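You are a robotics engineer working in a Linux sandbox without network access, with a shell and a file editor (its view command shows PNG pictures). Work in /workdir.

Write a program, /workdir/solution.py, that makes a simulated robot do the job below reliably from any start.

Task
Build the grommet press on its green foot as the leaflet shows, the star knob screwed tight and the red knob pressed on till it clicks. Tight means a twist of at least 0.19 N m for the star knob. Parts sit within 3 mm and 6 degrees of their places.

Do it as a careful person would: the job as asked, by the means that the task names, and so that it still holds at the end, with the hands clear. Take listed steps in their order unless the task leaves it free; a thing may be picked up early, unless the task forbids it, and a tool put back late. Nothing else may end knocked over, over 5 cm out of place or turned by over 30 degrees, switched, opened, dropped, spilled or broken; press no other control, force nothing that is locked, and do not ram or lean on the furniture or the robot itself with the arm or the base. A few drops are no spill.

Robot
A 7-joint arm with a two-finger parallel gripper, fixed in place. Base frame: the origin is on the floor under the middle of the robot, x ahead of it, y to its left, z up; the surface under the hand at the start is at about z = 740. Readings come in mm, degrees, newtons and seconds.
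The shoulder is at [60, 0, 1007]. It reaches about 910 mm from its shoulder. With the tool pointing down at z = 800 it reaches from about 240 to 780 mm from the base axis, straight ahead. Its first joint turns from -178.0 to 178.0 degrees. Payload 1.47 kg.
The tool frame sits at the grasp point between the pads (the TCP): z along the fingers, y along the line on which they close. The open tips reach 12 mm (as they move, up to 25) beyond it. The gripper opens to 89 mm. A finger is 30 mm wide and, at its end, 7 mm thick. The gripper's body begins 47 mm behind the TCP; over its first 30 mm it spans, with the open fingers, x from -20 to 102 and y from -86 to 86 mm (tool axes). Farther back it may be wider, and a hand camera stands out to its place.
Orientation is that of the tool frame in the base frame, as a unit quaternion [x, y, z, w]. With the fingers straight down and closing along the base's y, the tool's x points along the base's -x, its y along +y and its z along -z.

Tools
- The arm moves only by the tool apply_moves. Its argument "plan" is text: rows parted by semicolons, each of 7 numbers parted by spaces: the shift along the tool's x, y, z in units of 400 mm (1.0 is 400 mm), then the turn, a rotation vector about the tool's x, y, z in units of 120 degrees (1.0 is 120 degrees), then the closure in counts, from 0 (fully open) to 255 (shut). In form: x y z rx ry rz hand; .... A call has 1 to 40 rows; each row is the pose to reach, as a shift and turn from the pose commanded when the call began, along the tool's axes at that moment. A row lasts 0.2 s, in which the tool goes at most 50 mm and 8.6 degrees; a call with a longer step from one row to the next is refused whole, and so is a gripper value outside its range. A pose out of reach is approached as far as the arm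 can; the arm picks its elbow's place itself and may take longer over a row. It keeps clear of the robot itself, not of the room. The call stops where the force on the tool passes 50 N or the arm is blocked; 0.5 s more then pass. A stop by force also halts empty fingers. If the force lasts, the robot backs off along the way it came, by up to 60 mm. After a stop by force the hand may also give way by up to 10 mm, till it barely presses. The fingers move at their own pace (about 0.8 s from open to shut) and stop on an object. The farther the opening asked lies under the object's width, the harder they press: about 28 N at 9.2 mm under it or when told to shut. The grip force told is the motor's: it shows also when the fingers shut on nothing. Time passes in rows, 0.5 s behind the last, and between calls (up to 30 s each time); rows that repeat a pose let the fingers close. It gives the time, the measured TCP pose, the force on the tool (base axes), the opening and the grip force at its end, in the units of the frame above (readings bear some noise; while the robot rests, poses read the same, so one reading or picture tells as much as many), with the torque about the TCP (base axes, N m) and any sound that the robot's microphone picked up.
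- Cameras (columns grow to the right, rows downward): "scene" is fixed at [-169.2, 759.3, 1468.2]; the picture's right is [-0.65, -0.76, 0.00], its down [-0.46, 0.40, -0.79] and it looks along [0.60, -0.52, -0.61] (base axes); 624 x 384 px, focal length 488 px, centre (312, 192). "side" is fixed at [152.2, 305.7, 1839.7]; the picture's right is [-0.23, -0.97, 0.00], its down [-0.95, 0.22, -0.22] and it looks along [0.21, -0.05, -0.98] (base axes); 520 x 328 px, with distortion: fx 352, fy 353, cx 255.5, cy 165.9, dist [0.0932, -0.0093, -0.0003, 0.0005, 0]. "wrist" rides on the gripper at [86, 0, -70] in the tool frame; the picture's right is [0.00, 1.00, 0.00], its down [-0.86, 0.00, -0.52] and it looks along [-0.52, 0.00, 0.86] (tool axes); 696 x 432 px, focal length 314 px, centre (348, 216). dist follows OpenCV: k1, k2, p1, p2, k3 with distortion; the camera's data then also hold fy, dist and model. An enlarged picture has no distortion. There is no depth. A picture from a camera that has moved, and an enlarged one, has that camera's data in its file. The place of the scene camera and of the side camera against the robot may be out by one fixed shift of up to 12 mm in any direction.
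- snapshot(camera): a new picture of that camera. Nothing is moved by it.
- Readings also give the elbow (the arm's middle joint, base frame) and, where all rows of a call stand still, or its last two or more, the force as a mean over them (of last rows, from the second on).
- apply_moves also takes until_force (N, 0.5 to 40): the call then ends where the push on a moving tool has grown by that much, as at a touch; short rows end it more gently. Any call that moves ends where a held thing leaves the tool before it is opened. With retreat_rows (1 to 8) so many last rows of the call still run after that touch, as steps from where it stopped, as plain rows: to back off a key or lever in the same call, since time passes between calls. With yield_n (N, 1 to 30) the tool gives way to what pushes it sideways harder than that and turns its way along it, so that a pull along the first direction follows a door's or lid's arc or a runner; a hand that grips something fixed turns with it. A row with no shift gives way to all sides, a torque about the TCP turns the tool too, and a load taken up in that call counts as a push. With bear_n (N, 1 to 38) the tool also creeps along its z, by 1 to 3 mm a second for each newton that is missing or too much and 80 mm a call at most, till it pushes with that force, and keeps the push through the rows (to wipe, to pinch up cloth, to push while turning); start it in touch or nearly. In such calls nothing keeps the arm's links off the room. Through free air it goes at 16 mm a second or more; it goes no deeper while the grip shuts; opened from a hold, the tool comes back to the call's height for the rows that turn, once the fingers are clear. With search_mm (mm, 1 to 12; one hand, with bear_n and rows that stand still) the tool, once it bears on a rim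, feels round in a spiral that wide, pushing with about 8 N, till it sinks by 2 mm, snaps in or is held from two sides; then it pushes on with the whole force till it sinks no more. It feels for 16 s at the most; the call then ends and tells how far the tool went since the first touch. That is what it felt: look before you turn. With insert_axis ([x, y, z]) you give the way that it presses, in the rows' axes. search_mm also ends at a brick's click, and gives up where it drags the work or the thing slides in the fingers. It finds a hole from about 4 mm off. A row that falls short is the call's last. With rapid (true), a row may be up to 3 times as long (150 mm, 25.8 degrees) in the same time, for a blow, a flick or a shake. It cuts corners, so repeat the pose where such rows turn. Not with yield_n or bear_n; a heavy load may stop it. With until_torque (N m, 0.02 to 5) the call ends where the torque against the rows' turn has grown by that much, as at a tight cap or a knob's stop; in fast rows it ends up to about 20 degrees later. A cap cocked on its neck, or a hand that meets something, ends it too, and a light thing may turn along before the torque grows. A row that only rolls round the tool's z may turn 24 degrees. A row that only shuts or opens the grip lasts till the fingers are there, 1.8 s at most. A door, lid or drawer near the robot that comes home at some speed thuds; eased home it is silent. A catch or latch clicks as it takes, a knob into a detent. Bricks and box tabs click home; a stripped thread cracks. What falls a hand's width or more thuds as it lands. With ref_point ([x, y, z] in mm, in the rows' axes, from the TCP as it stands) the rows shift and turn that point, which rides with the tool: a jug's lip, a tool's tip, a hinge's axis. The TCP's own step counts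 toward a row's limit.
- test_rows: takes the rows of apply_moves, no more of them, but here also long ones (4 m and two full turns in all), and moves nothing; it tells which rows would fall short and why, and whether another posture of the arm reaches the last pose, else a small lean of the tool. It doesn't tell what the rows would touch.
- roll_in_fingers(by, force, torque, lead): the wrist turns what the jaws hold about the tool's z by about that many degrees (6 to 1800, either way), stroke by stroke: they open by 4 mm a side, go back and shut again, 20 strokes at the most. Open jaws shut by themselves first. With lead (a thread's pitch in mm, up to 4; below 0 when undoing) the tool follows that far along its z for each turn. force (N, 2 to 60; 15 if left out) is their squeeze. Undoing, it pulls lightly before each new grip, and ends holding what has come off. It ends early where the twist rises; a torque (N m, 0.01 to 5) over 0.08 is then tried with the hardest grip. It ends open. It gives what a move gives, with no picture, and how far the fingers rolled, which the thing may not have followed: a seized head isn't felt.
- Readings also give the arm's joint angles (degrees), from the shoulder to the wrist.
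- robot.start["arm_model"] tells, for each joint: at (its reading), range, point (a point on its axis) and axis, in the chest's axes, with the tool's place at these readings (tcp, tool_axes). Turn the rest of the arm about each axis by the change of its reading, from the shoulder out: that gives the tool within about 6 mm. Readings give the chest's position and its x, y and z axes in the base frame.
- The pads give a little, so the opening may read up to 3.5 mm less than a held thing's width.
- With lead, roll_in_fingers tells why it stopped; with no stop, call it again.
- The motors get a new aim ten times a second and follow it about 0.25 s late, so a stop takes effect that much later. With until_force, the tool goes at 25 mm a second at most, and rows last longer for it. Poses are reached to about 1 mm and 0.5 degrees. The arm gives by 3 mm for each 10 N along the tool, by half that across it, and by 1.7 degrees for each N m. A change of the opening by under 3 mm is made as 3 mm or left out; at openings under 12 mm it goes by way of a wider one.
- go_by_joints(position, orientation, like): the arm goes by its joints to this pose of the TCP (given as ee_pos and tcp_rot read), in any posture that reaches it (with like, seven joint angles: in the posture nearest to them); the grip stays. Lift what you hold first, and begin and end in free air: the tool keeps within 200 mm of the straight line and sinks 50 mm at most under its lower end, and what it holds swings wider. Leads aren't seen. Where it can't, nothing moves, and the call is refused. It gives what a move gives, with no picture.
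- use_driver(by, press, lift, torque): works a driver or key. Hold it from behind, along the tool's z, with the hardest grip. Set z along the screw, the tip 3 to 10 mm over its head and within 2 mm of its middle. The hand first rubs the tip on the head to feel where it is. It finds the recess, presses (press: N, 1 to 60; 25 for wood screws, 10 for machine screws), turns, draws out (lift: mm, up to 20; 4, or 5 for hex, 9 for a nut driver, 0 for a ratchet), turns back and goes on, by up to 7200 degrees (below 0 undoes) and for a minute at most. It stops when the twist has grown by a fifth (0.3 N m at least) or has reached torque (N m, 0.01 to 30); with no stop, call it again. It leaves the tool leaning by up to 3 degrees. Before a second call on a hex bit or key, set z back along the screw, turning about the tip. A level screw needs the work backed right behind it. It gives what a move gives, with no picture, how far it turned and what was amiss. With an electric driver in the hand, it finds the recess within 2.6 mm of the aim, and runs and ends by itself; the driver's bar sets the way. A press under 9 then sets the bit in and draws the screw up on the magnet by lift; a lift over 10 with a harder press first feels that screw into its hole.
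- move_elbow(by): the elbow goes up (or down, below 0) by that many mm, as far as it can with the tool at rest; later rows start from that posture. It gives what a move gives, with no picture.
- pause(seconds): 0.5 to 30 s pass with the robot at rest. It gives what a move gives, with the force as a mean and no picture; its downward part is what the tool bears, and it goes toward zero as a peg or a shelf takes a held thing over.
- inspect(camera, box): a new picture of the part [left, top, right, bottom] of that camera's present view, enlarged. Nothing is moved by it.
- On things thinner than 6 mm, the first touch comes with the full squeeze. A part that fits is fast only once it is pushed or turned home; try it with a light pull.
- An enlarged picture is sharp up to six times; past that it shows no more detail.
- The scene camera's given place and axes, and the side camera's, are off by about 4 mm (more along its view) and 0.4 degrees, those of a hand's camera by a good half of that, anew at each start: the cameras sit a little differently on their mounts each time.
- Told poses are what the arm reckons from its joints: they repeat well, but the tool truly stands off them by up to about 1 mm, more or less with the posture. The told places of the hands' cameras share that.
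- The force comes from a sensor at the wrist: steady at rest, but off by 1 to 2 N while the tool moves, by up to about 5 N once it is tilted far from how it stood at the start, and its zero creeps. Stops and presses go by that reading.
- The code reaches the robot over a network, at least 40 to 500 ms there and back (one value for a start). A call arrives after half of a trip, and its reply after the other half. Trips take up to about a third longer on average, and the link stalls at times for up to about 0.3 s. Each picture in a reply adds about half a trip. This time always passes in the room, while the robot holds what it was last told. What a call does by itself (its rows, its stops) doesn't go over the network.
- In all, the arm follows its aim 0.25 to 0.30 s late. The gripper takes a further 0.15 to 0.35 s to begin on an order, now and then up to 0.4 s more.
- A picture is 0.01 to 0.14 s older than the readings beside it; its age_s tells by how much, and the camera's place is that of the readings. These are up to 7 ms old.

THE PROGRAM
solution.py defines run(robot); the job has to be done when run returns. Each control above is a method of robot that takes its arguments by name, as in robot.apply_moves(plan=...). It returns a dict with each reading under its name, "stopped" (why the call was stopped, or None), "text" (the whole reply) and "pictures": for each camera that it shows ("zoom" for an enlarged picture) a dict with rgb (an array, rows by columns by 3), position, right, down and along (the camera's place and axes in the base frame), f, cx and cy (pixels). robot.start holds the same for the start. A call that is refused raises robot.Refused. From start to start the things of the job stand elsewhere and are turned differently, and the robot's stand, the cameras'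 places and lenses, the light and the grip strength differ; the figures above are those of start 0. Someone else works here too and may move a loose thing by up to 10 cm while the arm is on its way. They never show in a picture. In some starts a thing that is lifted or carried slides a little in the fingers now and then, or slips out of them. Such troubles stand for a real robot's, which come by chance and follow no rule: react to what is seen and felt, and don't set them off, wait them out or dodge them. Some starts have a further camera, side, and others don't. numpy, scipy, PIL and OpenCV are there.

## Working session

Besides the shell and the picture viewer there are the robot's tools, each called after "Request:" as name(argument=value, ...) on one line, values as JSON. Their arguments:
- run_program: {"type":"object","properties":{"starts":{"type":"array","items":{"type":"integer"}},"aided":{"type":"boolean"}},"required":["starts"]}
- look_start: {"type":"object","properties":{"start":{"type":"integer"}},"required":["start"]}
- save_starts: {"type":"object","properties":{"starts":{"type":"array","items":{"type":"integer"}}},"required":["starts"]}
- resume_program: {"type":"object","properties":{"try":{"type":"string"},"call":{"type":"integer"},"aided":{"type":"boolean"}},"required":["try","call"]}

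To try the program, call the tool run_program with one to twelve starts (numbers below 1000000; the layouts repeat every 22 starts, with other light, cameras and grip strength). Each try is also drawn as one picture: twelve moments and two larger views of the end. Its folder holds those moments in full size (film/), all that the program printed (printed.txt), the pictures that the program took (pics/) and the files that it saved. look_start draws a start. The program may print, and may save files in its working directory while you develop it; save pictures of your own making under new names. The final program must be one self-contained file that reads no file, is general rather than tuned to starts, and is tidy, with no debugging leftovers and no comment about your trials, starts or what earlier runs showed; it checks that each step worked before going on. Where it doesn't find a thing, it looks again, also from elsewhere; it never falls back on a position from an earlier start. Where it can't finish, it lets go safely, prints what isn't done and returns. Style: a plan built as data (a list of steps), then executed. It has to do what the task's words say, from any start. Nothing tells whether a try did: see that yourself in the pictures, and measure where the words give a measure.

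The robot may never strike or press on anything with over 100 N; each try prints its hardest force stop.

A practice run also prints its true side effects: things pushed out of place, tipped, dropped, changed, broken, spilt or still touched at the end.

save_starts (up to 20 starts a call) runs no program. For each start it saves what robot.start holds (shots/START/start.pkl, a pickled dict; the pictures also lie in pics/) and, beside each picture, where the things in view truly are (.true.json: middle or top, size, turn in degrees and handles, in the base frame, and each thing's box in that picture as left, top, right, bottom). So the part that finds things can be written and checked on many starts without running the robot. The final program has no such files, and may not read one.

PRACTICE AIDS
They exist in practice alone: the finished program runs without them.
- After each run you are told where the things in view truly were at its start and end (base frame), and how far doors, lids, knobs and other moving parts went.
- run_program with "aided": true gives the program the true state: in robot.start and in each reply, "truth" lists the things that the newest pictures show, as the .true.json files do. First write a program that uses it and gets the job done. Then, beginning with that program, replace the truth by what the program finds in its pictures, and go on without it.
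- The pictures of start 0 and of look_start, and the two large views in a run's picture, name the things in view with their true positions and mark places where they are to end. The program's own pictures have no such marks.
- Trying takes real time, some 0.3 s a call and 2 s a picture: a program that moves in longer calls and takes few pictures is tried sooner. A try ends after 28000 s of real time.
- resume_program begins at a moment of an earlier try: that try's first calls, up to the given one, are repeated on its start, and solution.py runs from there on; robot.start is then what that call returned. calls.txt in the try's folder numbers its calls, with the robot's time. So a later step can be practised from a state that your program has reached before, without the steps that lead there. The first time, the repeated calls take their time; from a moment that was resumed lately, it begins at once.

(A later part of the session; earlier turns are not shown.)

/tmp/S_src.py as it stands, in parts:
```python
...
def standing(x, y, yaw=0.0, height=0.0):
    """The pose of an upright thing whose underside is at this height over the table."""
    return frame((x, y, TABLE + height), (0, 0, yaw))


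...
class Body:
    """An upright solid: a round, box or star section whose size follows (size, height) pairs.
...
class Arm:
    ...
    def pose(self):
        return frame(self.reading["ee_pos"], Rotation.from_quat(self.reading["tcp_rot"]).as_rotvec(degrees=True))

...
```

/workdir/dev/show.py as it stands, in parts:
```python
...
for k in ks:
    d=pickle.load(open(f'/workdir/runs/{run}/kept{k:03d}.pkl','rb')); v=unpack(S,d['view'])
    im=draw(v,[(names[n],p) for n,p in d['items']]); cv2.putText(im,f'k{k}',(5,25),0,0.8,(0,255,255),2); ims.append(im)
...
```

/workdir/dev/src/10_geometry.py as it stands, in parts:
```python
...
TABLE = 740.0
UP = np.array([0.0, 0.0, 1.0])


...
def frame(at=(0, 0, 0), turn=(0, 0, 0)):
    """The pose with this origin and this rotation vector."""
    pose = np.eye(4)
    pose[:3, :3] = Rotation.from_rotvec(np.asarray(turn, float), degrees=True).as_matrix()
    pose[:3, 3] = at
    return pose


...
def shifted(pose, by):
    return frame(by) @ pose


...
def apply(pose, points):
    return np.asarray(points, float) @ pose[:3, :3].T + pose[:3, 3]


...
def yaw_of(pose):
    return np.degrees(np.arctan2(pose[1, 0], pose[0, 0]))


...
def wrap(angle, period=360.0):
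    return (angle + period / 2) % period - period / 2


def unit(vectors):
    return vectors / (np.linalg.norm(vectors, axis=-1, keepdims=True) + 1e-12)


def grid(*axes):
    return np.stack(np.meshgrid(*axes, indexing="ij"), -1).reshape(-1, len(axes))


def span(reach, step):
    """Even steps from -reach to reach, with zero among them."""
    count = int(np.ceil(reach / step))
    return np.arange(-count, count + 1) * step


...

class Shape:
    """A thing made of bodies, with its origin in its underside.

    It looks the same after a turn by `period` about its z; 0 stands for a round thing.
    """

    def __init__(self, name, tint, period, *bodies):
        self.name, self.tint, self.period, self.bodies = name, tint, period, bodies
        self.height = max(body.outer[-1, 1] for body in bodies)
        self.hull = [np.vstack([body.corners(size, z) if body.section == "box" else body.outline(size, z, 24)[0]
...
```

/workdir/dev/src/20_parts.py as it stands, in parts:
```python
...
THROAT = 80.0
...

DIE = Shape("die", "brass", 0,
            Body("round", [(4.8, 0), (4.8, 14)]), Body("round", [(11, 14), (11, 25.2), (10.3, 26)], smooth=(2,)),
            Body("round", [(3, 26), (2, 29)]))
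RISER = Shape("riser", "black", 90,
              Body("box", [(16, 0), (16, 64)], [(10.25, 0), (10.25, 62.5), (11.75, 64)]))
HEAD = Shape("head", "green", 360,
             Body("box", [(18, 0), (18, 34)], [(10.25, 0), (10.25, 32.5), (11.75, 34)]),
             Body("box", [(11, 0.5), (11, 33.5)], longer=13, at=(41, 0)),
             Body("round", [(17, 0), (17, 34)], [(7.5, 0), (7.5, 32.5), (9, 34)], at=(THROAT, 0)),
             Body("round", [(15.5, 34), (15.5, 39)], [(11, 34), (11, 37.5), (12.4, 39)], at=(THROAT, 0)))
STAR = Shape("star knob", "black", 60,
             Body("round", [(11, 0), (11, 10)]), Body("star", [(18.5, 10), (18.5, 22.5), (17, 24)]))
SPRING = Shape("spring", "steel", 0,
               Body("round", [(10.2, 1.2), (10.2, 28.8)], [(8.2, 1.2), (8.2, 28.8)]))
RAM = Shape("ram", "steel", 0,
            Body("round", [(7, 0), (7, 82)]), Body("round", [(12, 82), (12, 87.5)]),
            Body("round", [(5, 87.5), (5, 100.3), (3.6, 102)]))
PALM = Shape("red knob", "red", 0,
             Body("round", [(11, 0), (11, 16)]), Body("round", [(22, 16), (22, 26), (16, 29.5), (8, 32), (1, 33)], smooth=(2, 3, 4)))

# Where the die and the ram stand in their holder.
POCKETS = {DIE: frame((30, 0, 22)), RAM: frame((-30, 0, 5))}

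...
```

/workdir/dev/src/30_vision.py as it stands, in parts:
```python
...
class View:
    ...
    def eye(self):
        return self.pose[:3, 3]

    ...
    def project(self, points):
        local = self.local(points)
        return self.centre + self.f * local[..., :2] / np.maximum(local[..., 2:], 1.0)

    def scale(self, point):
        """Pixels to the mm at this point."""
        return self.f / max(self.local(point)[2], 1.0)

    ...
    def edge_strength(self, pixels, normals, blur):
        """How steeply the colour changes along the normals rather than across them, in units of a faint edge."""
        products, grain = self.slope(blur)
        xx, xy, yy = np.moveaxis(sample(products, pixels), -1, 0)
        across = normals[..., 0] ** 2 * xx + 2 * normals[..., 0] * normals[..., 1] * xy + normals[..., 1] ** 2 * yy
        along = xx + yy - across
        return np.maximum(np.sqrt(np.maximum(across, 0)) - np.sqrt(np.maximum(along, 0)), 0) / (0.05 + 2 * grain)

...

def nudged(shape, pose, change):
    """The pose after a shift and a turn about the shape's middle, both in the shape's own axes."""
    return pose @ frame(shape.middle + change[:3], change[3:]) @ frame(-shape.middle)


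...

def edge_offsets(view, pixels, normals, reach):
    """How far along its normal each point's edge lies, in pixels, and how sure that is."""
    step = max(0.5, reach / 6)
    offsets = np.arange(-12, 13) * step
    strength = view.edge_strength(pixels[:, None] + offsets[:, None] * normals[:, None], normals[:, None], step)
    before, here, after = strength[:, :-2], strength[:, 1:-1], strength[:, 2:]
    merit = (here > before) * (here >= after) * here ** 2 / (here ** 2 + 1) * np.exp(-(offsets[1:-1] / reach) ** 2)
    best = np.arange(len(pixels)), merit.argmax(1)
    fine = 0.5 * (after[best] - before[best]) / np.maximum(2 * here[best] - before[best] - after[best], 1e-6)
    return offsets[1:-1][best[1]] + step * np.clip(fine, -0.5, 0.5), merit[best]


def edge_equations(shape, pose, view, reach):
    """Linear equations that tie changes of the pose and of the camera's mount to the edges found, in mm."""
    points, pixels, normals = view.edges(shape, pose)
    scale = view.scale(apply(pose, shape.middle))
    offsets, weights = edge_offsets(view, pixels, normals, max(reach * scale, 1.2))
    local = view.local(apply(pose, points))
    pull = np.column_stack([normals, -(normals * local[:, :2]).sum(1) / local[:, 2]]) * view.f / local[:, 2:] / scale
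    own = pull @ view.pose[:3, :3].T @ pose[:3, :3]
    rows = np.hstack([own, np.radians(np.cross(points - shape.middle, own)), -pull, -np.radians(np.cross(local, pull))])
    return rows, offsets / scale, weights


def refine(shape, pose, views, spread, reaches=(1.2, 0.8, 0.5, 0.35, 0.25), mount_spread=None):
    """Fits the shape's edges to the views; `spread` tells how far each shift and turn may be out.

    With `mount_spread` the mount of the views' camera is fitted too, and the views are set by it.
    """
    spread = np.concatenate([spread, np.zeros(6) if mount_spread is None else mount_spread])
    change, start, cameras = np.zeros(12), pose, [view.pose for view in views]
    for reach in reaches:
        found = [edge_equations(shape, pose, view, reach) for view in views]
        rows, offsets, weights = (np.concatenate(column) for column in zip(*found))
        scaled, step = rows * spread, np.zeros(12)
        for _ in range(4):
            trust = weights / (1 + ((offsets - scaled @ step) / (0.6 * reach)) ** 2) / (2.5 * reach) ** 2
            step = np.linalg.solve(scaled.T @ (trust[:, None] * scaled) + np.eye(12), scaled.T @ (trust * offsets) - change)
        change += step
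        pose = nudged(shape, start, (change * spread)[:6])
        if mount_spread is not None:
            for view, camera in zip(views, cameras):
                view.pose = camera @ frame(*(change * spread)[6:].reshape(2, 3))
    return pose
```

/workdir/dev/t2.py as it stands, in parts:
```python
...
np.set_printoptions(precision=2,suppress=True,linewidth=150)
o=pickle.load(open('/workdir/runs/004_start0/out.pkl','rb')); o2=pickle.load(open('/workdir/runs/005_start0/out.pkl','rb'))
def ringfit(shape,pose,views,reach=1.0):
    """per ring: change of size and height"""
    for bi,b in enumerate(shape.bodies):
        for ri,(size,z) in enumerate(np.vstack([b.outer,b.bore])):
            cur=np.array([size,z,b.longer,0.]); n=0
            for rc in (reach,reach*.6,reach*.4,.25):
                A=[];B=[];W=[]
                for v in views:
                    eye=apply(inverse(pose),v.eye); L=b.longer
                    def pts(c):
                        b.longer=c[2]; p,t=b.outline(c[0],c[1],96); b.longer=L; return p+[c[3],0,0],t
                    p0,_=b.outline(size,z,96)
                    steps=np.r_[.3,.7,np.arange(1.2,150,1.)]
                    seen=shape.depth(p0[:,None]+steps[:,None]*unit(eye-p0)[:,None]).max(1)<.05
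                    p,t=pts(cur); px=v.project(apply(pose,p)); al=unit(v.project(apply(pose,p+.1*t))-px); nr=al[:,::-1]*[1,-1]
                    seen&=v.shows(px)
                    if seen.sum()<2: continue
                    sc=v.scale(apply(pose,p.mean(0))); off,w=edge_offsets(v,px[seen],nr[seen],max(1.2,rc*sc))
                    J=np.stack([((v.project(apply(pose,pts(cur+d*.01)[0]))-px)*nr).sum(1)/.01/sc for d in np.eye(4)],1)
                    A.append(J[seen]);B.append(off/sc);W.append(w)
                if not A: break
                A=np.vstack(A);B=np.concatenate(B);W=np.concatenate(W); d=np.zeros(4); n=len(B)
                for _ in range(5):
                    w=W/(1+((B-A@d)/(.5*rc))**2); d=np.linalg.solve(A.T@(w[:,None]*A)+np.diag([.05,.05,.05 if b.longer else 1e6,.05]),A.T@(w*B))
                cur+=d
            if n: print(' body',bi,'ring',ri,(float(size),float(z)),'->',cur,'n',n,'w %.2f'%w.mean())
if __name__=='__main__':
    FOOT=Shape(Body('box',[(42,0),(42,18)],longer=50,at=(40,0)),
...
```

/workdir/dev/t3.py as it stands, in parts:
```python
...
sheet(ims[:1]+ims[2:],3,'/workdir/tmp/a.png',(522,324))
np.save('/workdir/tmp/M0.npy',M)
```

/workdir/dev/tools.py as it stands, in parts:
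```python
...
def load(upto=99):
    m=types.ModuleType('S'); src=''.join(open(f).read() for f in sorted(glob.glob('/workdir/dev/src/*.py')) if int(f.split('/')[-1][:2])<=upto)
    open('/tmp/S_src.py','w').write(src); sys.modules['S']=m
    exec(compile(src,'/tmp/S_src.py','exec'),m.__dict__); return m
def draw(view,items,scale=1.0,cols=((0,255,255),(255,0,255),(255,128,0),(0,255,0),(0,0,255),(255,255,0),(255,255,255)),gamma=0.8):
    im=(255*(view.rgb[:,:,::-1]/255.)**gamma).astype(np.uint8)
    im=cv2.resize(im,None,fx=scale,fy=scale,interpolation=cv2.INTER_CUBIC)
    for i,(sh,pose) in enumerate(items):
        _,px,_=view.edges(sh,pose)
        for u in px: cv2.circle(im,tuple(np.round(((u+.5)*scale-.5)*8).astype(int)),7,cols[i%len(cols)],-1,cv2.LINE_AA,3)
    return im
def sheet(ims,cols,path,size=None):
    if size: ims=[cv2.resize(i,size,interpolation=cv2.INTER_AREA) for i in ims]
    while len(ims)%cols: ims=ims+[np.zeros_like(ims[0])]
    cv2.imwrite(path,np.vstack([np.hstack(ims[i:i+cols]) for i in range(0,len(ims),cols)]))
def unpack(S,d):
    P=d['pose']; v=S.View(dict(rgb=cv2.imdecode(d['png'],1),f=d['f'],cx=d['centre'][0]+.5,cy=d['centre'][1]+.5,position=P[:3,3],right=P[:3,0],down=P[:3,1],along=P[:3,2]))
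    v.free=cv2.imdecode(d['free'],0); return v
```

View /workdir/tmp/a.png

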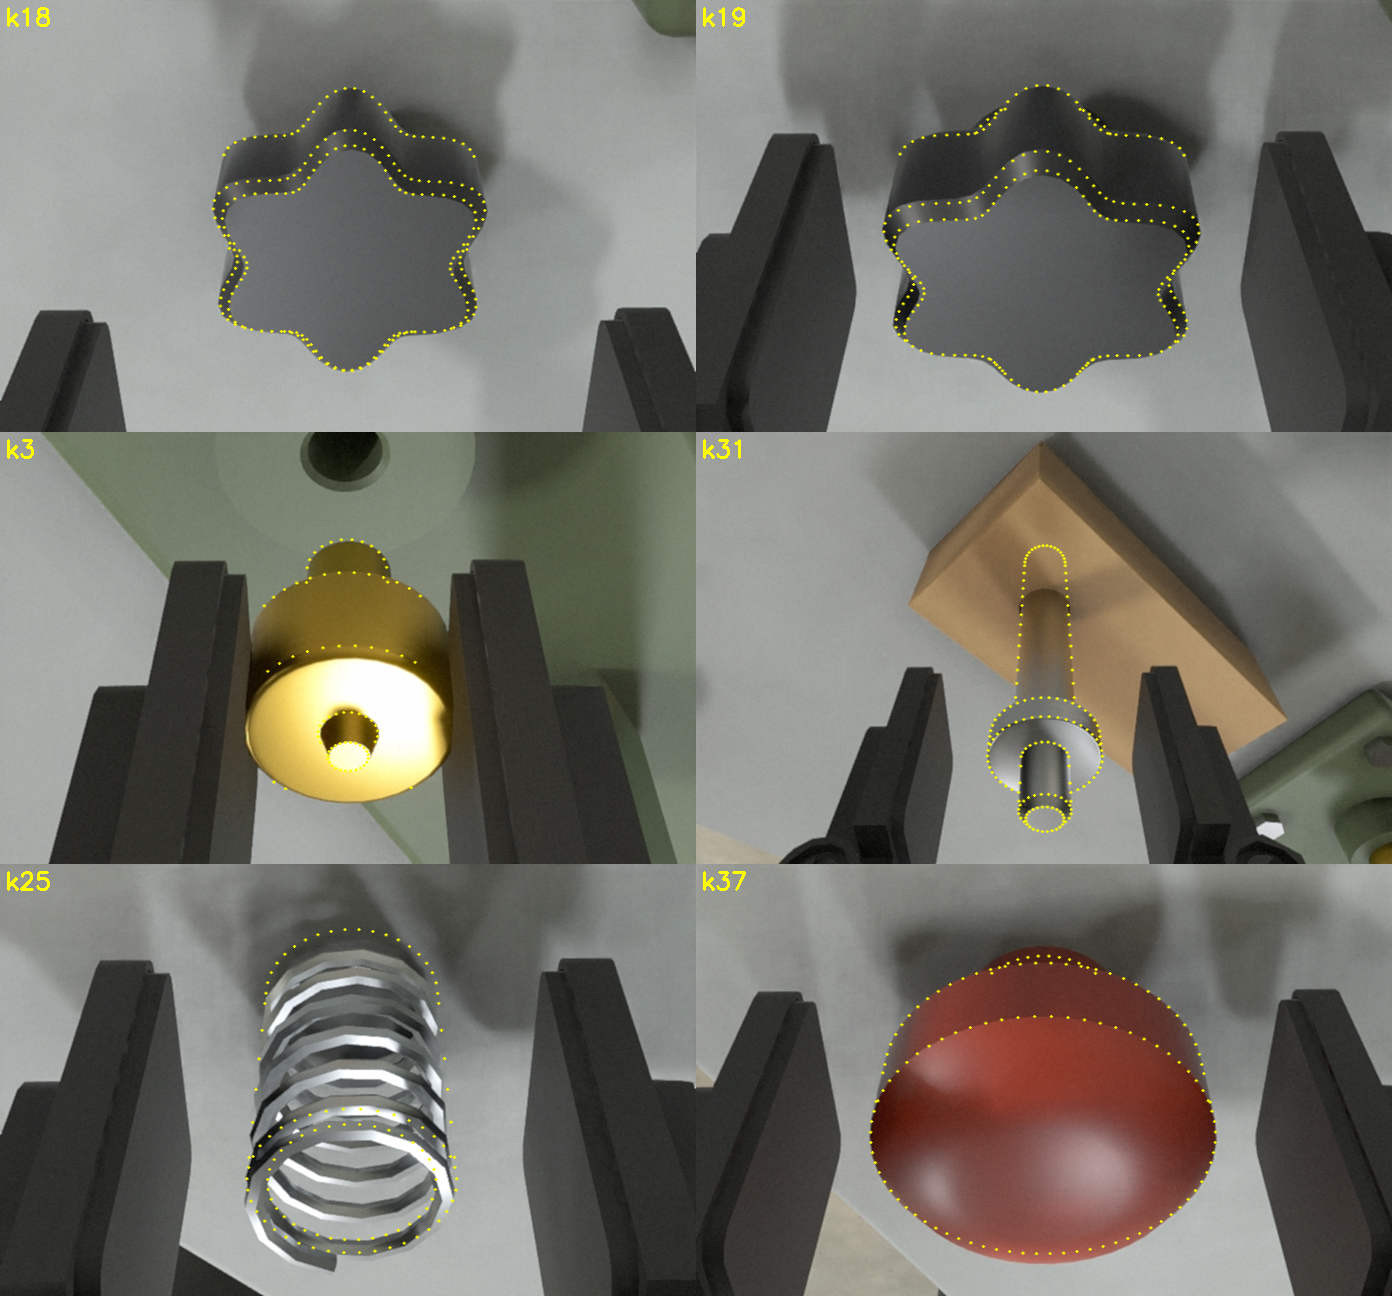

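```bash
cd /workdir/dev && cp -r src /workdir/tmp/src_v1 && python3 - <<'EOF'
p='src/10_geometry.py'; s=open(p).read()
s=s.replace('''class Shape:
''','''class Coil(Body):
    """A wire wound round z; from outside it counts as a cylinder."""

    def __init__(self, radius, wire, height, turns):
        super().__init__("round", [(radius + wire, 0), (radius + wire, height)])
        self.radius, self.wire, self.turns, self.pitch = radius, wire, turns, (height - 2 * wire) / turns

    def depth(self, points, hollow=True):
        depth = super().depth(points, False)
        if hollow:
            x, y, z = np.moveaxis(points, -1, 0)
            rise = wrap(z - self.wire - self.pitch * np.arctan2(y, x) / (2 * np.pi), self.pitch)
            depth = np.minimum(depth, self.wire - np.hypot(np.hypot(x, y) - self.radius, rise))
        return depth

    def edges(self, eye):
        turn = np.linspace(0, self.turns, 170)
        angle = 2 * np.pi * turn
        line = np.stack([self.radius * np.cos(angle), self.radius * np.sin(angle), self.wire + self.pitch * turn], 1)
        ways = unit(np.gradient(line, axis=0))
        side = self.wire * unit(np.cross(ways, eye - line))
        return [(line + side, ways), (line - side, ways)]


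class Shape:
''')
open(p,'w').write(s)

p='src/30_vision.py'; s=open(p).read()
a=s.index('def nudged('); b=s.index('def edge_offsets(')
s=s[:a]+'''def nudged(shape, pose, shift=(0, 0, 0), turn=(0, 0, 0)):
    """The pose after a shift and a turn about the shape's middle, both in base axes."""
    middle = apply(pose, shape.middle)
    return frame(middle + shift, turn) @ frame(-middle) @ pose


def edge_scores(shape, pose, views, shifts, width):
    """How well the shape's edges, taken as `width` mm wide, match the views after each shift: 0 to 1."""
    total, count = np.zeros(len(shifts)), 0
    for view in views:
        points, _, normals = view.edges(shape, pose)
        stride = 1 + len(points) * len(shifts) // 100000
        if len(points):
            pixels = view.project(apply(pose, points[::stride]) + shifts[:, None])
            strength = view.edge_strength(pixels, normals[::stride], width * view.scale(apply(pose, shape.middle)))
            total += len(points) * (strength / (strength + 1)).mean(1)
            count += len(points)
    return total / max(count, 30)


def edge_score(shape, pose, views, width=0.15):
    return edge_scores(shape, pose, views, np.zeros((1, 3)), width)[0]


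def search(shape, pose, views, reach, step, axes=BASE):
    """The best pose on a grid; `reach` gives how far to look in each shift and turn along the axes."""
    shifts = grid(*(span(far, step) for far in reach[:3])) @ axes.T
    turns = grid(*(span(far, np.degrees(1.5 * step / shape.radius)) for far in reach[3:])) @ axes.T
    poses = [nudged(shape, pose, turn=turn) for turn in turns]
    scores = np.array([edge_scores(shape, pose, views, shifts, 0.55 * step) for pose in poses])
    turn, shift = np.unravel_index(scores.argmax(), scores.shape)
    return shifted(poses[turn], shifts[shift])


'''+s[b:]
s=s.replace('def edge_equations(shape, pose, view, reach):','def edge_equations(shape, pose, view, reach, axes):')
s=s.replace('''    own = pull @ view.pose[:3, :3].T @ pose[:3, :3]
    rows = np.hstack([own, np.radians(np.cross(points - shape.middle, own)), -pull, -np.radians(np.cross(local, pull))])
''','''    push, lever = pull @ view.pose[:3, :3].T @ axes, (points - shape.middle) @ pose[:3, :3].T @ axes
    rows = np.hstack([push, np.radians(np.cross(lever, push)), -pull, -np.radians(np.cross(local, pull))])
''')
s=s.replace('reaches=(1.2, 0.8, 0.5, 0.35, 0.25), mount_spread=None):','reaches=(1.2, 0.8, 0.5, 0.35, 0.25), axes=BASE, mount_spread=None):')
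s=s.replace('edge_equations(shape, pose, view, reach) for','edge_equations(shape, pose, view, reach, axes) for')
s=s.replace('pose = nudged(shape, start, (change * spread)[:6])','pose = nudged(shape, start, *(change * spread)[:6].reshape(2, 3) @ axes.T)')
open(p,'w').write(s)
p='src/10_geometry.py'; s=open(p).read()
s=s.replace("UP = np.array([0.0, 0.0, 1.0])\n","BASE = np.eye(3)\nUP = BASE[2]\n")
open(p,'w').write(s)
EOF
cat > t7.py <<'EOF'
from tools import *
S=load(30); from S import *
np.set_printoptions(precision=2,suppress=True,linewidth=150)
def K(run,k):
    d=pickle.load(open(f'/workdir/runs/{run}/kept{k:03d}.pkl','rb')); return unpack(S,d['view']), d['items'][0][1]
if __name__=='__main__':
    vs=[K('009_start0',k)[0] for k in (24,25)]; p0=K('009_start0',24)[1]
    res=[]
    for turns in (5,5.5,6,6.5,7):
      for R,w,h in ((9.2,1,30),(9.3,.9,30)):
        sh=Shape('s','steel',0,Coil(R,w,h,turns))
        ps=[search(sh,p0@frame(turn=(0,0,a)),vs,(3,3,0,0,0,0),.5) for a in range(0,360,20)]
        p=max(ps,key=lambda p:edge_score(sh,p,vs,.25)); p=refine(sh,p,vs,(.5,.5,.3,0,0,8),(.5,.35,.25,.2))
        res.append((edge_score(sh,p,vs),turns,R,w,p,sh)); print(res[-1][:4],p[:3,3],yaw_of(p))
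    r=max(res,key=lambda r:r[0]); sheet([draw(v,[(r[5],r[4])]) for v in vs],2,'/workdir/tmp/a.png')
EOF
python3 t7.py
```

```text
(np.float64(0.5825130430736682), 5, 9.2, 1) [351.37 276.33 740.02] 64.75224117606116
(np.float64(0.5561006759321188), 5, 9.3, 0.9) [350.76 275.44 739.95] -154.22195361255802
(np.float64(0.651416791101151), 5.5, 9.2, 1) [350.79 275.82 740.01] 105.272612699067
(np.float64(0.6298768107199563), 5.5, 9.3, 0.9) [350.3  275.4  740.05] -175.69810754212799
(np.float64(0.6260466181402435), 6, 9.2, 1) [350.33 275.47 740.04] 44.459646910451774
(np.float64(0.654460479996655), 6, 9.3, 0.9) [350.4  275.53 740.07] 44.46195238444156
(np.float64(0.5994874799218821), 6.5, 9.2, 1) [350.92 275.9  739.97] -154.9792137086522
(np.float64(0.6288772700388561), 6.5, 9.3, 0.9) [351.36 276.38 740.03] 164.04053865511872
(np.float64(0.6269867476608327), 7, 9.2, 1) [350.32 275.48 739.99] 24.879032230180556
(np.float64(0.5911344686962005), 7, 9.3, 0.9) [350.33 275.39 739.99] 44.823298664972896
```

View /workdir/tmp/a.png

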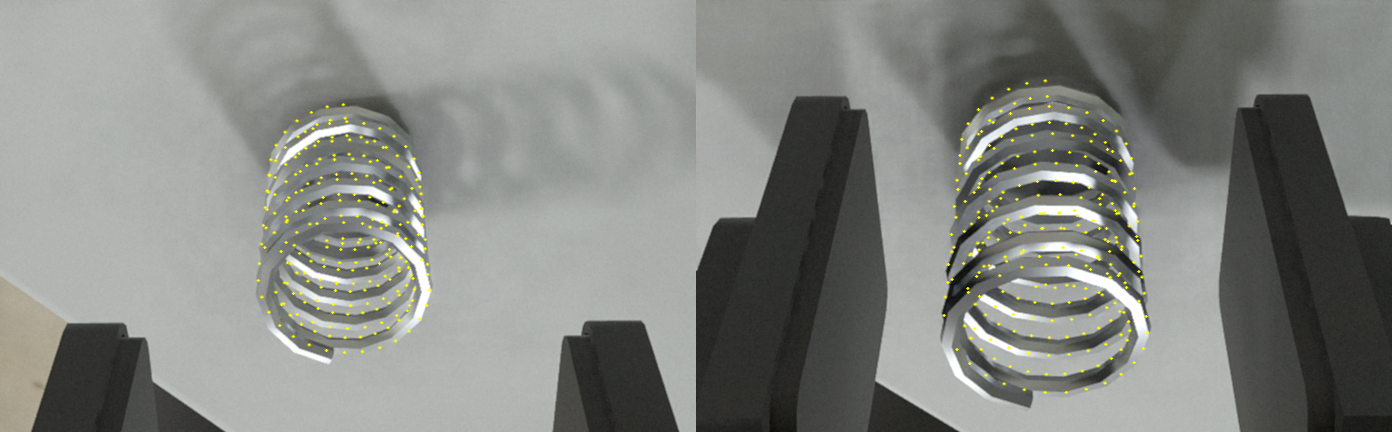

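```bash
cd /workdir/dev && cat > t8.py <<'EOF'
from t7 import *
from scipy.optimize import minimize
vs=[K('009_start0',k)[0] for k in (24,25)]
class C2(Coil):
    def __init__(s,R,w,z0,z1,turns,hand):
        Body.__init__(s,'round',[(R+w,z0-w),(R+w,z1+w)]); s.radius,s.wire,s.turns,s.z0,s.hand=R,w,turns,z0,hand; s.pitch=(z1-z0)/turns
    def depth(s,points,hollow=True):
        x,y,z=np.moveaxis(points,-1,0); rise=wrap(z-s.z0-s.hand*s.pitch*np.arctan2(y,x)/(2*np.pi),s.pitch)
        return np.minimum(Body.depth(s,points,False),s.wire-np.hypot(np.hypot(x,y)-s.radius,rise))
    def edges(s,eye):
        turn=np.linspace(0,s.turns,170); a=2*np.pi*turn*s.hand
        line=np.stack([s.radius*np.cos(a),s.radius*np.sin(a),s.z0+s.pitch*turn],1); ways=unit(np.gradient(line,axis=0)); side=s.wire*unit(np.cross(ways,eye-line))
        return [(line+side,ways),(line-side,ways)]
res=[]
for hand in (1,-1):
  for turns in (5,6,7):
    for z0,z1 in ((1,29),(0,30)):
      sh=Shape('s','steel',0,C2(9.2,.95,z0,z1,turns,hand)); p=standing(350.4,275.4,-145)
      p=refine(sh,search(sh,p,vs,(1,1,0,0,0,0),.3),vs,(.3,.3,.3,0,0,2),(.5,.35,.25,.2)); res.append((edge_score(sh,p,vs,.1),hand,turns,z0,z1,p,sh)); print(res[-1][:5],p[:3,3])
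r=max(res,key=lambda r:r[0])
def f(x,show=False):
    sh=Shape('s','steel',0,C2(x[0],x[1],x[2],x[3],r[2],r[1])); p=standing(x[4],x[5],-145)
    if show: return sh,p
    return -edge_score(sh,p,vs,.1)
x0=np.array([9.2,.95,r[3],r[4],*r[5][:2,3]])
o=minimize(f,x0,method='Nelder-Mead',options=dict(initial_simplex=np.vstack([x0,x0+.2*np.eye(6)]),maxfev=400)); print(o.x,o.fun)
sheet([draw(v,[f(o.x,True)],1.5)[80:,300:760] for v in vs],2,'/workdir/tmp/a.png')
EOF
python3 t8.py
```

```text
(np.float64(0.5099265330047776), 1, 5, 1, 29) [350.68 275.95 740.05]
(np.float64(0.5134855461746897), 1, 5, 0, 30) [350.44 275.65 740.05]
(np.float64(0.5213248773099736), 1, 6, 1, 29) [350.12 275.67 739.97]
(np.float64(0.5237426523455777), 1, 6, 0, 30) [351.02 276.25 740.03]
(np.float64(0.5186575555497993), 1, 7, 1, 29) [351.58 276.28 739.96]
(np.float64(0.5088656605558148), 1, 7, 0, 30) [351.57 276.6  739.96]
(np.float64(0.48657059785403894), -1, 5, 1, 29) [350.41 274.55 739.95]
(np.float64(0.48346136102968923), -1, 5, 0, 30) [350.35 275.4  739.97]
(np.float64(0.5235291038244446), -1, 6, 1, 29) [351.6  276.23 740.01]
(np.float64(0.5058762120587825), -1, 6, 0, 30) [350.42 275.65 740.  ]
(np.float64(0.529282728558632), -1, 7, 1, 29) [350.74 275.75 739.97]
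(np.float64(0.5154222290816254), -1, 7, 0, 30) [351.33 276.55 739.99]
[  9.06   1.16   0.91  29.07 350.75 275.86] -0.5712179749417239
```

View /workdir/tmp/a.png

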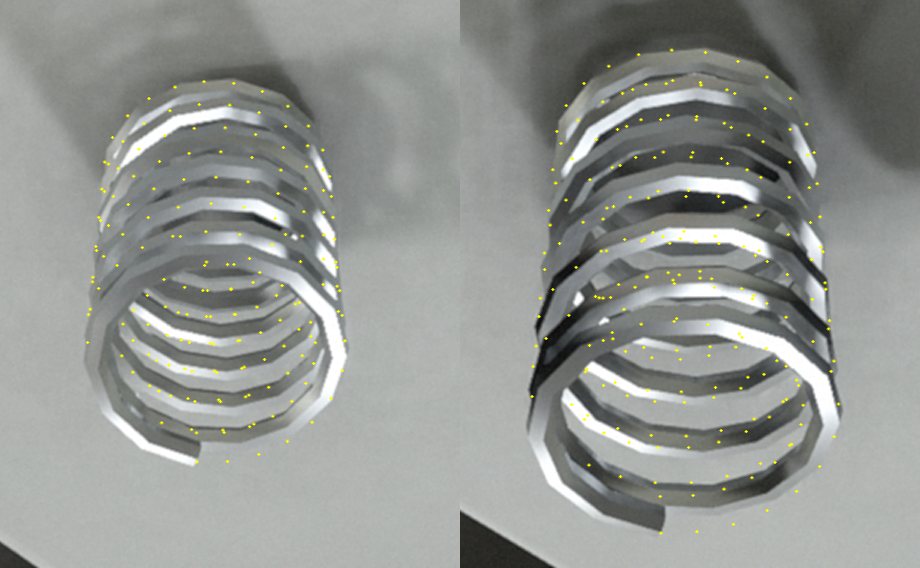

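```bash
cd /workdir/dev && python3 - <<'EOF'
p='src/10_geometry.py'; s=open(p).read()
a=s.index('class Coil('); b=s.index('class Shape:')
s=s[:a]+'''class Coil(Body):
    """A wire wound round z, whose height follows (turns, height) pairs; from outside it counts as a cylinder."""

    def __init__(self, radius, wire, course):
        self.radius, self.wire, self.course = radius, wire, np.array(course, float).T
        super().__init__("round", [(radius + wire, 0), (radius + wire, self.course[1, -1] + wire)])

    def depth(self, points, hollow=True):
        if not hollow:
            return super().depth(points, hollow)
        x, y, z = np.moveaxis(points, -1, 0)
        share = np.arctan2(y, x) / (2 * np.pi)
        turn = share + np.round(np.interp(z, *self.course[::-1]) - share)
        return self.wire - np.hypot(np.hypot(x, y) - self.radius, z - np.interp(turn, *self.course, left=-9, right=-9))

    def edges(self, eye):
        turn = np.linspace(0, self.course[0, -1], 170)
        angle = 2 * np.pi * turn
        line = np.stack([self.radius * np.cos(angle), self.radius * np.sin(angle), np.interp(turn, *self.course)], 1)
        ways = unit(np.gradient(line, axis=0))
        side = self.wire * unit(np.cross(ways, eye - line))
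        return [(line + side, ways), (line - side, ways)]


'''+s[b:]
open(p,'w').write(s)
EOF
cat > t8.py <<'EOF'
from t7 import *
from scipy.optimize import minimize
vs=[K('009_start0',k)[0] for k in (24,25)]
def mk(R,w,z0,z1,e,N): return Shape('s','steel',0,Coil(R,w,[(0,z0),(e,z1),(N-e,30-z1),(N,30-z0)]))
res=[]
for N in (6,7,8):
  for e in (.5,.75,1):
    for pe in (0,1,2,3):
      sh=mk(9.1,1,1,1+pe*e+.01,e,N); p=standing(350.4,275.4,-145)
      p=refine(sh,search(sh,p,vs,(1,1,0,0,0,0),.3),vs,(.3,.3,.3,0,0,2),(.5,.35,.25,.2)); res.append((edge_score(sh,p,vs,.1),N,e,pe,p))
res.sort(key=lambda r:-r[0])
for r in res[:6]: print(r[:4],r[4][:3,3])
r=res[0]
def f(x,show=False):
    sh=mk(*x[:5],r[1]); p=standing(x[5],x[6],-145)
    if show: return sh,p
    return -edge_score(sh,p,vs,.1)
x0=np.array([9.1,1,1,1+r[2]*r[3]+.01,r[2],*r[4][:2,3]])
o=minimize(f,x0,method='Nelder-Mead',options=dict(initial_simplex=np.vstack([x0,x0+.15*np.eye(7)]),maxfev=500)); print(o.x,o.fun)
sheet([draw(v,[f(o.x,True)],1.5)[80:,300:760] for v in vs],2,'/workdir/tmp/a.png')
EOF
python3 t8.py
```

```text
(np.float64(0.5815990796128594), 7, 1, 2) [350.41 275.77 739.98]
(np.float64(0.5798401923704295), 7, 0.75, 1) [350.39 275.69 740.06]
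(np.float64(0.5671288200123034), 7, 1, 1) [350.75 275.98 740.05]
(np.float64(0.5565926341210742), 7, 0.75, 0) [350.66 275.96 740.08]
(np.float64(0.552974188016047), 8, 0.5, 2) [350.44 275.92 740.05]
(np.float64(0.5507489788832218), 8, 1, 3) [350.19 275.4  739.98]
[  9.32   0.98   0.92   2.97   1.06 350.53 275.63] -0.6946023610938546
```

View /workdir/tmp/a.png

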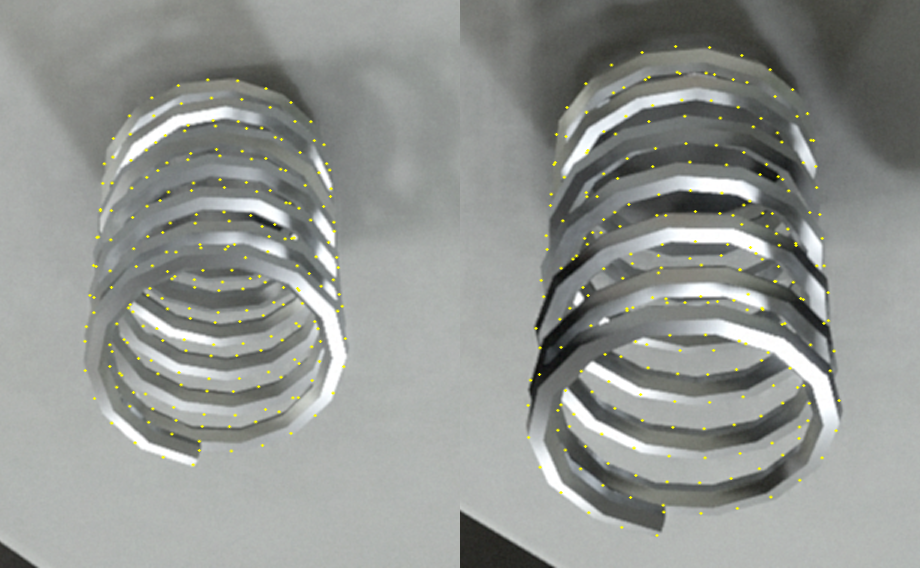

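```bash
cd /workdir/dev && python3 - <<'EOF'
p='src/20_parts.py'; s=open(p).read()
s=s.replace('Body("round", [(10.2, 1.2), (10.2, 28.8)], [(8.2, 1.2), (8.2, 28.8)]))','Coil(9.3, 1, [(0, 1), (1, 3), (6, 27), (7, 29)]))')
s=s.replace('Body("round", [(11, 0), (11, 16)]), Body("round", [(22, 16)','Body("round", [(13, 0), (13, 16)]), Body("round", [(22, 16)')
open(p,'w').write(s)
s=open('t2.py').read(); a=s.index('def ringfit'); b=s.index("if __name__")
open('ringfit.py','w').write('from t7 import *\n'+s[a:b])
EOF
cat > t9.py <<'EOF'
from ringfit import *
o=pickle.load(open('/workdir/runs/004_start0/out.pkl','rb')); M=np.load('/workdir/tmp/M0.npy'); print(list(o.keys()))
ims=[]
for sh,ks in ((PALM,(36,37)),(DIE,(0,1,2)),(STAR,(18,19)),(RAM,(30,31)),(HEAD,(12,13))):
    vs=[K('009_start0',k)[0] for k in ks]; p=K('009_start0',ks[0])[1]
    p=refine(sh,p,vs,(.5,.5,.2,0,0,1 if sh.period else 0)); print(sh.name,p[:3,3],edge_score(sh,p,vs)); ringfit(sh,p,vs,.8)
v,p=K('009_start0',3); print('die in hand'); ringfit(DIE,p,[v],.8)
v,p=K('009_start0',33); print('ram in hand'); ringfit(RAM,p,[v],.8)
EOF
python3 t9.py
```

```text
[('brass die', 'scene'), ('square riser', 'scene'), ('press head', 'scene'), ('return spring', 'scene'), ('steel ram', 'scene'), ('star knob', 'scene'), ('palm knob', 'scene'), ('foot', 'scene'), ('boss', 'scene'), ('stud', 'scene'), ('brass die', 180, 'full'), ('brass die', 180), ('brass die', 115, 'full'), ('brass die', 115), ('square riser', 180, 'full'), ('square riser', 180), ('square riser', 115, 'full'), ('square riser', 115), ('press head', 180, 'full'), ('press head', 180), ('press head', 115, 'full'), ('press head', 115), ('return spring', 180, 'full'), ('return spring', 180), ('return spring', 115, 'full'), ('return spring', 115), ('steel ram', 180,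 'full'), ('steel ram', 180), ('steel ram', 115, 'full'), ('steel ram', 115), ('star knob', 180, 'full'), ('star knob', 180), ('star knob', 115, 'full'), ('star knob', 115), ('palm knob', 180, 'full'), ('palm knob', 180), ('palm knob', 115, 'full'), ('palm knob', 115), ('foot', 180, 'full'), ('foot', 180), ('foot', 115, 'full'), ('foot', 115), ('boss', 180, 'full'), ('boss', 180), ('boss', 115, 'full'), ('boss', 115), ('stud', 180, 'full'), ('stud', 180), ('stud', 115, 'full'), ('stud', 115)]
red knob [356.77 577.22 740.24] 0.809976741748384
 body 0 ring 0 (13.0, 0.0) -> [12.32 -0.24  0.    0.22] n 32 w 0.70
 body 1 ring 0 (22.0, 16.0) -> [22.   16.11  0.    0.11] n 84 w 0.72
 body 1 ring 1 (22.0, 26.0) -> [22.   26.38  0.    0.26] n 192 w 0.68
 body 1 ring 2 (16.0, 29.5) -> [15.86 30.14  0.    0.5 ] n 192 w 0.08
 body 1 ring 3 (8.0, 32.0) -> [ 8.01 31.65  0.   -0.54] n 192 w 0.03
 body 1 ring 4 (1.0, 33.0) -> [ 0.96 32.4   0.   -0.49] n 192 w 0.05
die [521.86 406.71 761.93] 0.7301459561432359
 body 0 ring 0 (4.8, 0.0) -> [ 5.16 -1.33  0.   -1.63] n 138 w 0.08
 body 1 ring 0 (11.0, 14.0) -> [11.06 13.35  0.   -0.5 ] n 124 w 0.83
 body 1 ring 1 (11.0, 25.2) -> [10.9  24.97  0.   -0.1 ] n 204 w 0.61
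 body 1 ring 2 (10.3, 26.0) -> [10.16 25.76  0.   -0.22] n 246 w 0.67
 body 2 ring 0 (3.0, 26.0) -> [ 2.93 25.67  0.   -0.28] n 191 w 0.74
 body 2 ring 1 (2.0, 29.0) -> [ 2.02 28.87  0.   -0.08] n 288 w 0.75
star knob [435.04 106.53 740.13] 0.5678271996745263
 body 0 ring 0 (11.0, 0.0) -> [11.91  0.46  0.   -0.25] n 18 w 0.62
 body 1 ring 0 (18.5, 10.0) -> [18.57 10.11  0.    0.17] n 70 w 0.29
 body 1 ring 1 (18.5, 22.5) -> [18.73 22.43  0.    0.1 ] n 162 w 0.34
 body 1 ring 2 (17.0, 24.0) -> [17.09 24.48  0.    0.13] n 192 w 0.25
ram [529.98 466.04 745.  ] 0.6091051070854356
 body 0 ring 0 (7.0, 0.0) -> [ 7.16  0.16  0.   -0.09] n 99 w 0.01
 body 1 ring 0 (12.0, 82.0) -> [11.87 82.31  0.    0.46] n 92 w 0.75
 body 1 ring 1 (12.0, 87.5) -> [11.73 89.13  0.    1.38] n 164 w 0.39
 body 2 ring 0 (5.0, 87.5) -> [ 4.7  88.29  0.    0.64] n 100 w 0.59
 body 2 ring 1 (5.0, 100.3) -> [  4.99 100.68   0.     0.22] n 166 w 0.63
 body 2 ring 2 (3.6, 102.0) -> [  3.57 102.24   0.     0.34] n 192 w 0.59
head [574.4  -46.43 740.03] 0.6346901572726018
 body 0 ring 0 (18.0, 0.0) -> [17.83  0.12 -0.   -0.17] n 5 w 0.66
 body 0 ring 1 (18.0, 34.0) -> [17.93 33.71 -0.   -0.46] n 192 w 0.65
 body 0 ring 3 (10.25, 32.5) -> [10.07 32.07 -0.   -0.83] n 168 w 0.62
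 body 0 ring 4 (11.75, 34.0) -> [11.76 33.61 -0.   -0.7 ] n 192 w 0.51
 body 1 ring 1 (11.0, 33.5) -> [10.99 33.54 12.66 -0.34] n 100 w 0.42
 body 2 ring 0 (17.0, 0.0) -> [17.45 -1.58  0.   -0.14] n 78 w 0.50
 body 2 ring 1 (17.0, 34.0) -> [17.68 33.4   0.   -0.28] n 119 w 0.38
 body 2 ring 2 (7.5, 0.0) -> [ 7.66 -0.09  0.   -0.42] n 29 w 0.29
 body 2 ring 3 (7.5, 32.5) -> [ 7.34 31.74  0.   -0.54] n 192 w 0.29
 body 2 ring 4 (9.0, 34.0) -> [ 9.23 33.48  0.   -0.2 ] n 192 w 0.28
 body 3 ring 0 (15.5, 34.0) -> [16.17 31.85  0.   -1.18] n 80 w 0.32
 body 3 ring 1 (15.5, 39.0) -> [16.28 38.11  0.   -0.71] n 170 w 0.32
 body 3 ring 2 (11.0, 34.0) -> [11.02 33.39  0.   -0.85] n 108 w 0.47
 body 3 ring 3 (11.0, 37.5) -> [11.22 36.38  0.   -0.72] n 192 w 0.17
 body 3 ring 4 (12.4, 39.0) -> [12.68 37.89  0.   -0.74] n 185 w 0.32
die in hand
 body 0 ring 0 (4.8, 0.0) -> [ 4.68 -0.03  0.   -0.23] n 50 w 0.55
 body 1 ring 0 (11.0, 14.0) -> [10.58 13.62  0.    0.28] n 31 w 0.65
 body 1 ring 1 (11.0, 25.2) -> [10.92 25.16  0.    0.02] n 31 w 0.51
 body 1 ring 2 (10.3, 26.0) -> [10.12 25.97  0.   -0.04] n 53 w 0.74
 body 2 ring 0 (3.0, 26.0) -> [ 2.8  25.73  0.   -0.1 ] n 62 w 0.45
 body 2 ring 1 (2.0, 29.0) -> [ 2.07 28.78  0.   -0.22] n 96 w 0.62
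ram in hand
 body 0 ring 0 (7.0, 0.0) -> [ 6.49 -0.33  0.    0.46] n 50 w 0.19
 body 1 ring 0 (12.0, 82.0) -> [11.67 81.63  0.    0.43] n 26 w 0.65
 body 1 ring 1 (12.0, 87.5) -> [11.89 87.55  0.   -0.17] n 36 w 0.70
 body 2 ring 0 (5.0, 87.5) -> [ 4.85 88.03  0.    0.55] n 50 w 0.59
 body 2 ring 1 (5.0, 100.3) -> [  5.01 100.59   0.     0.28] n 70 w 0.35
 body 2 ring 2 (3.6, 102.0) -> [  3.66 102.93   0.     1.46] n 96 w 0.64
```

```bash
cd /workdir/dev && python3 - <<'EOF'
p='src/20_parts.py'; s=open(p).read()
a=s.index('DIE = Shape('); b=s.index('# Where the die and the ram')
s=s[:a]+'''DIE = Shape("die", "brass", 0,
            Body("round", [(4.75, 0), (4.75, 14)]), Body("round", [(11, 14), (11, 25), (10.1, 26)]),
            Body("round", [(3, 26), (2, 29)]))
RISER = Shape("riser", "black", 90,
              Body("box", [(16, 0), (16, 64)], [(11.75, 0), (10.25, 1.5), (10.25, 62.5), (11.75, 64)]))
HEAD = Shape("head", "green", 360,
             Body("box", [(18, 0), (18, 34)], [(11.75, 0), (10.25, 1.5), (10.25, 32.5), (11.75, 34)]),
             Body("box", [(11, 0), (11, 34)], longer=13, at=(41, 0)),
             Body("round", [(18, 0), (18, 34)], [(7.4, 0), (7.4, 32.5), (9, 34)], at=(THROAT, 0)),
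             Body("round", [(16, 34), (16, 39)], [(11, 34), (11, 37.5), (12.5, 39)], at=(THROAT, 0)))
STAR = Shape("star knob", "black", 60,
             Body("round", [(12, 0), (12, 10)]), Body("star", [(18.5, 10), (18.5, 22.2), (16.9, 24)]))
SPRING = Shape("spring", "steel", 0,
               Coil(9.3, 1, [(0, 1), (1, 3), (6, 27), (7, 29)]))
RAM = Shape("ram", "steel", 0,
            Body("round", [(7, 0), (7, 82)]), Body("round", [(12, 82), (12, 87.5)]),
            Body("round", [(5, 87.5), (5, 100.5), (3.5, 102)]))
PALM = Shape("red knob", "red", 0,
             Body("round", [(12, 0), (12, 16)]),
             Body("round", [(22, 16), (22, 26), (16, 29.8), (8, 32.2), (1, 33)], smooth=(2, 3, 4)))

'''+s[b:]
open(p,'w').write(s)
EOF
cat > t9.py <<'EOF'
from ringfit import *
o=pickle.load(open('/workdir/runs/004_start0/out.pkl','rb')); M=np.load('/workdir/tmp/M0.npy')
ims=[]
for sh,ks,n in ((STAR,(18,19),'star knob'),(HEAD,(12,13),'press head')):
    vs=[K('009_start0',k)[0] for k in ks]; p=K('009_start0',ks[0])[1]
    p=refine(sh,p,vs,(.5,.5,.2,0,0,1 if sh.period else 0)); print(sh.name,p[:3,3],edge_score(sh,p,vs)); ringfit(sh,p,vs,.8)
    ims+=[draw(v,[(sh,p)]) for v in vs]
sheet(ims,2,'/workdir/tmp/a.png')
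EOF
python3 t9.py
```

```text
star knob [435.02 106.46 740.14] 0.5839899592757051
 body 0 ring 0 (12.0, 0.0) -> [11.55  1.65  0.    1.17] n 36 w 0.35
 body 1 ring 0 (18.5, 10.0) -> [18.6  10.22  0.    0.24] n 70 w 0.30
 body 1 ring 1 (18.5, 22.2) -> [18.73 22.37  0.    0.14] n 150 w 0.37
 body 1 ring 2 (16.9, 24.0) -> [17.05 24.28  0.   -0.  ] n 192 w 0.25
head [574.3  -46.16 739.88] 0.7325541176888756
 body 0 ring 0 (18.0, 0.0) -> [17.91  0.06 -0.   -0.09] n 4 w 0.73
 body 0 ring 1 (18.0, 34.0) -> [17.94 33.86 -0.   -0.15] n 192 w 0.70
 body 0 ring 4 (10.25, 32.5) -> [10.04 32.24  0.   -0.51] n 168 w 0.63
 body 0 ring 5 (11.75, 34.0) -> [11.75 33.67 -0.   -0.57] n 192 w 0.51
 body 1 ring 1 (11.0, 34.0) -> [11.03 33.63 12.74 -0.01] n 146 w 0.63
 body 2 ring 0 (18.0, 0.0) -> [18.18 -2.17  0.   -0.74] n 76 w 0.75
 body 2 ring 1 (18.0, 34.0) -> [18.13 33.11  0.   -0.45] n 130 w 0.51
 body 2 ring 2 (7.4, 0.0) -> [ 7.11  0.16  0.   -0.69] n 28 w 0.50
 body 2 ring 3 (7.4, 32.5) -> [ 7.2  31.71  0.   -0.42] n 192 w 0.78
 body 2 ring 4 (9.0, 34.0) -> [ 8.79 33.51  0.   -0.31] n 192 w 0.54
 body 3 ring 0 (16.0, 34.0) -> [16.4  32.83  0.   -0.8 ] n 80 w 0.44
 body 3 ring 1 (16.0, 39.0) -> [16.12 38.44  0.   -0.31] n 170 w 0.53
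 body 3 ring 2 (11.0, 34.0) -> [11.35 33.52  0.   -0.29] n 108 w 0.54
 body 3 ring 3 (11.0, 37.5) -> [11.27 36.49  0.   -0.17] n 192 w 0.18
 body 3 ring 4 (12.5, 39.0) -> [12.81 38.19  0.   -0.39] n 185 w 0.65
```

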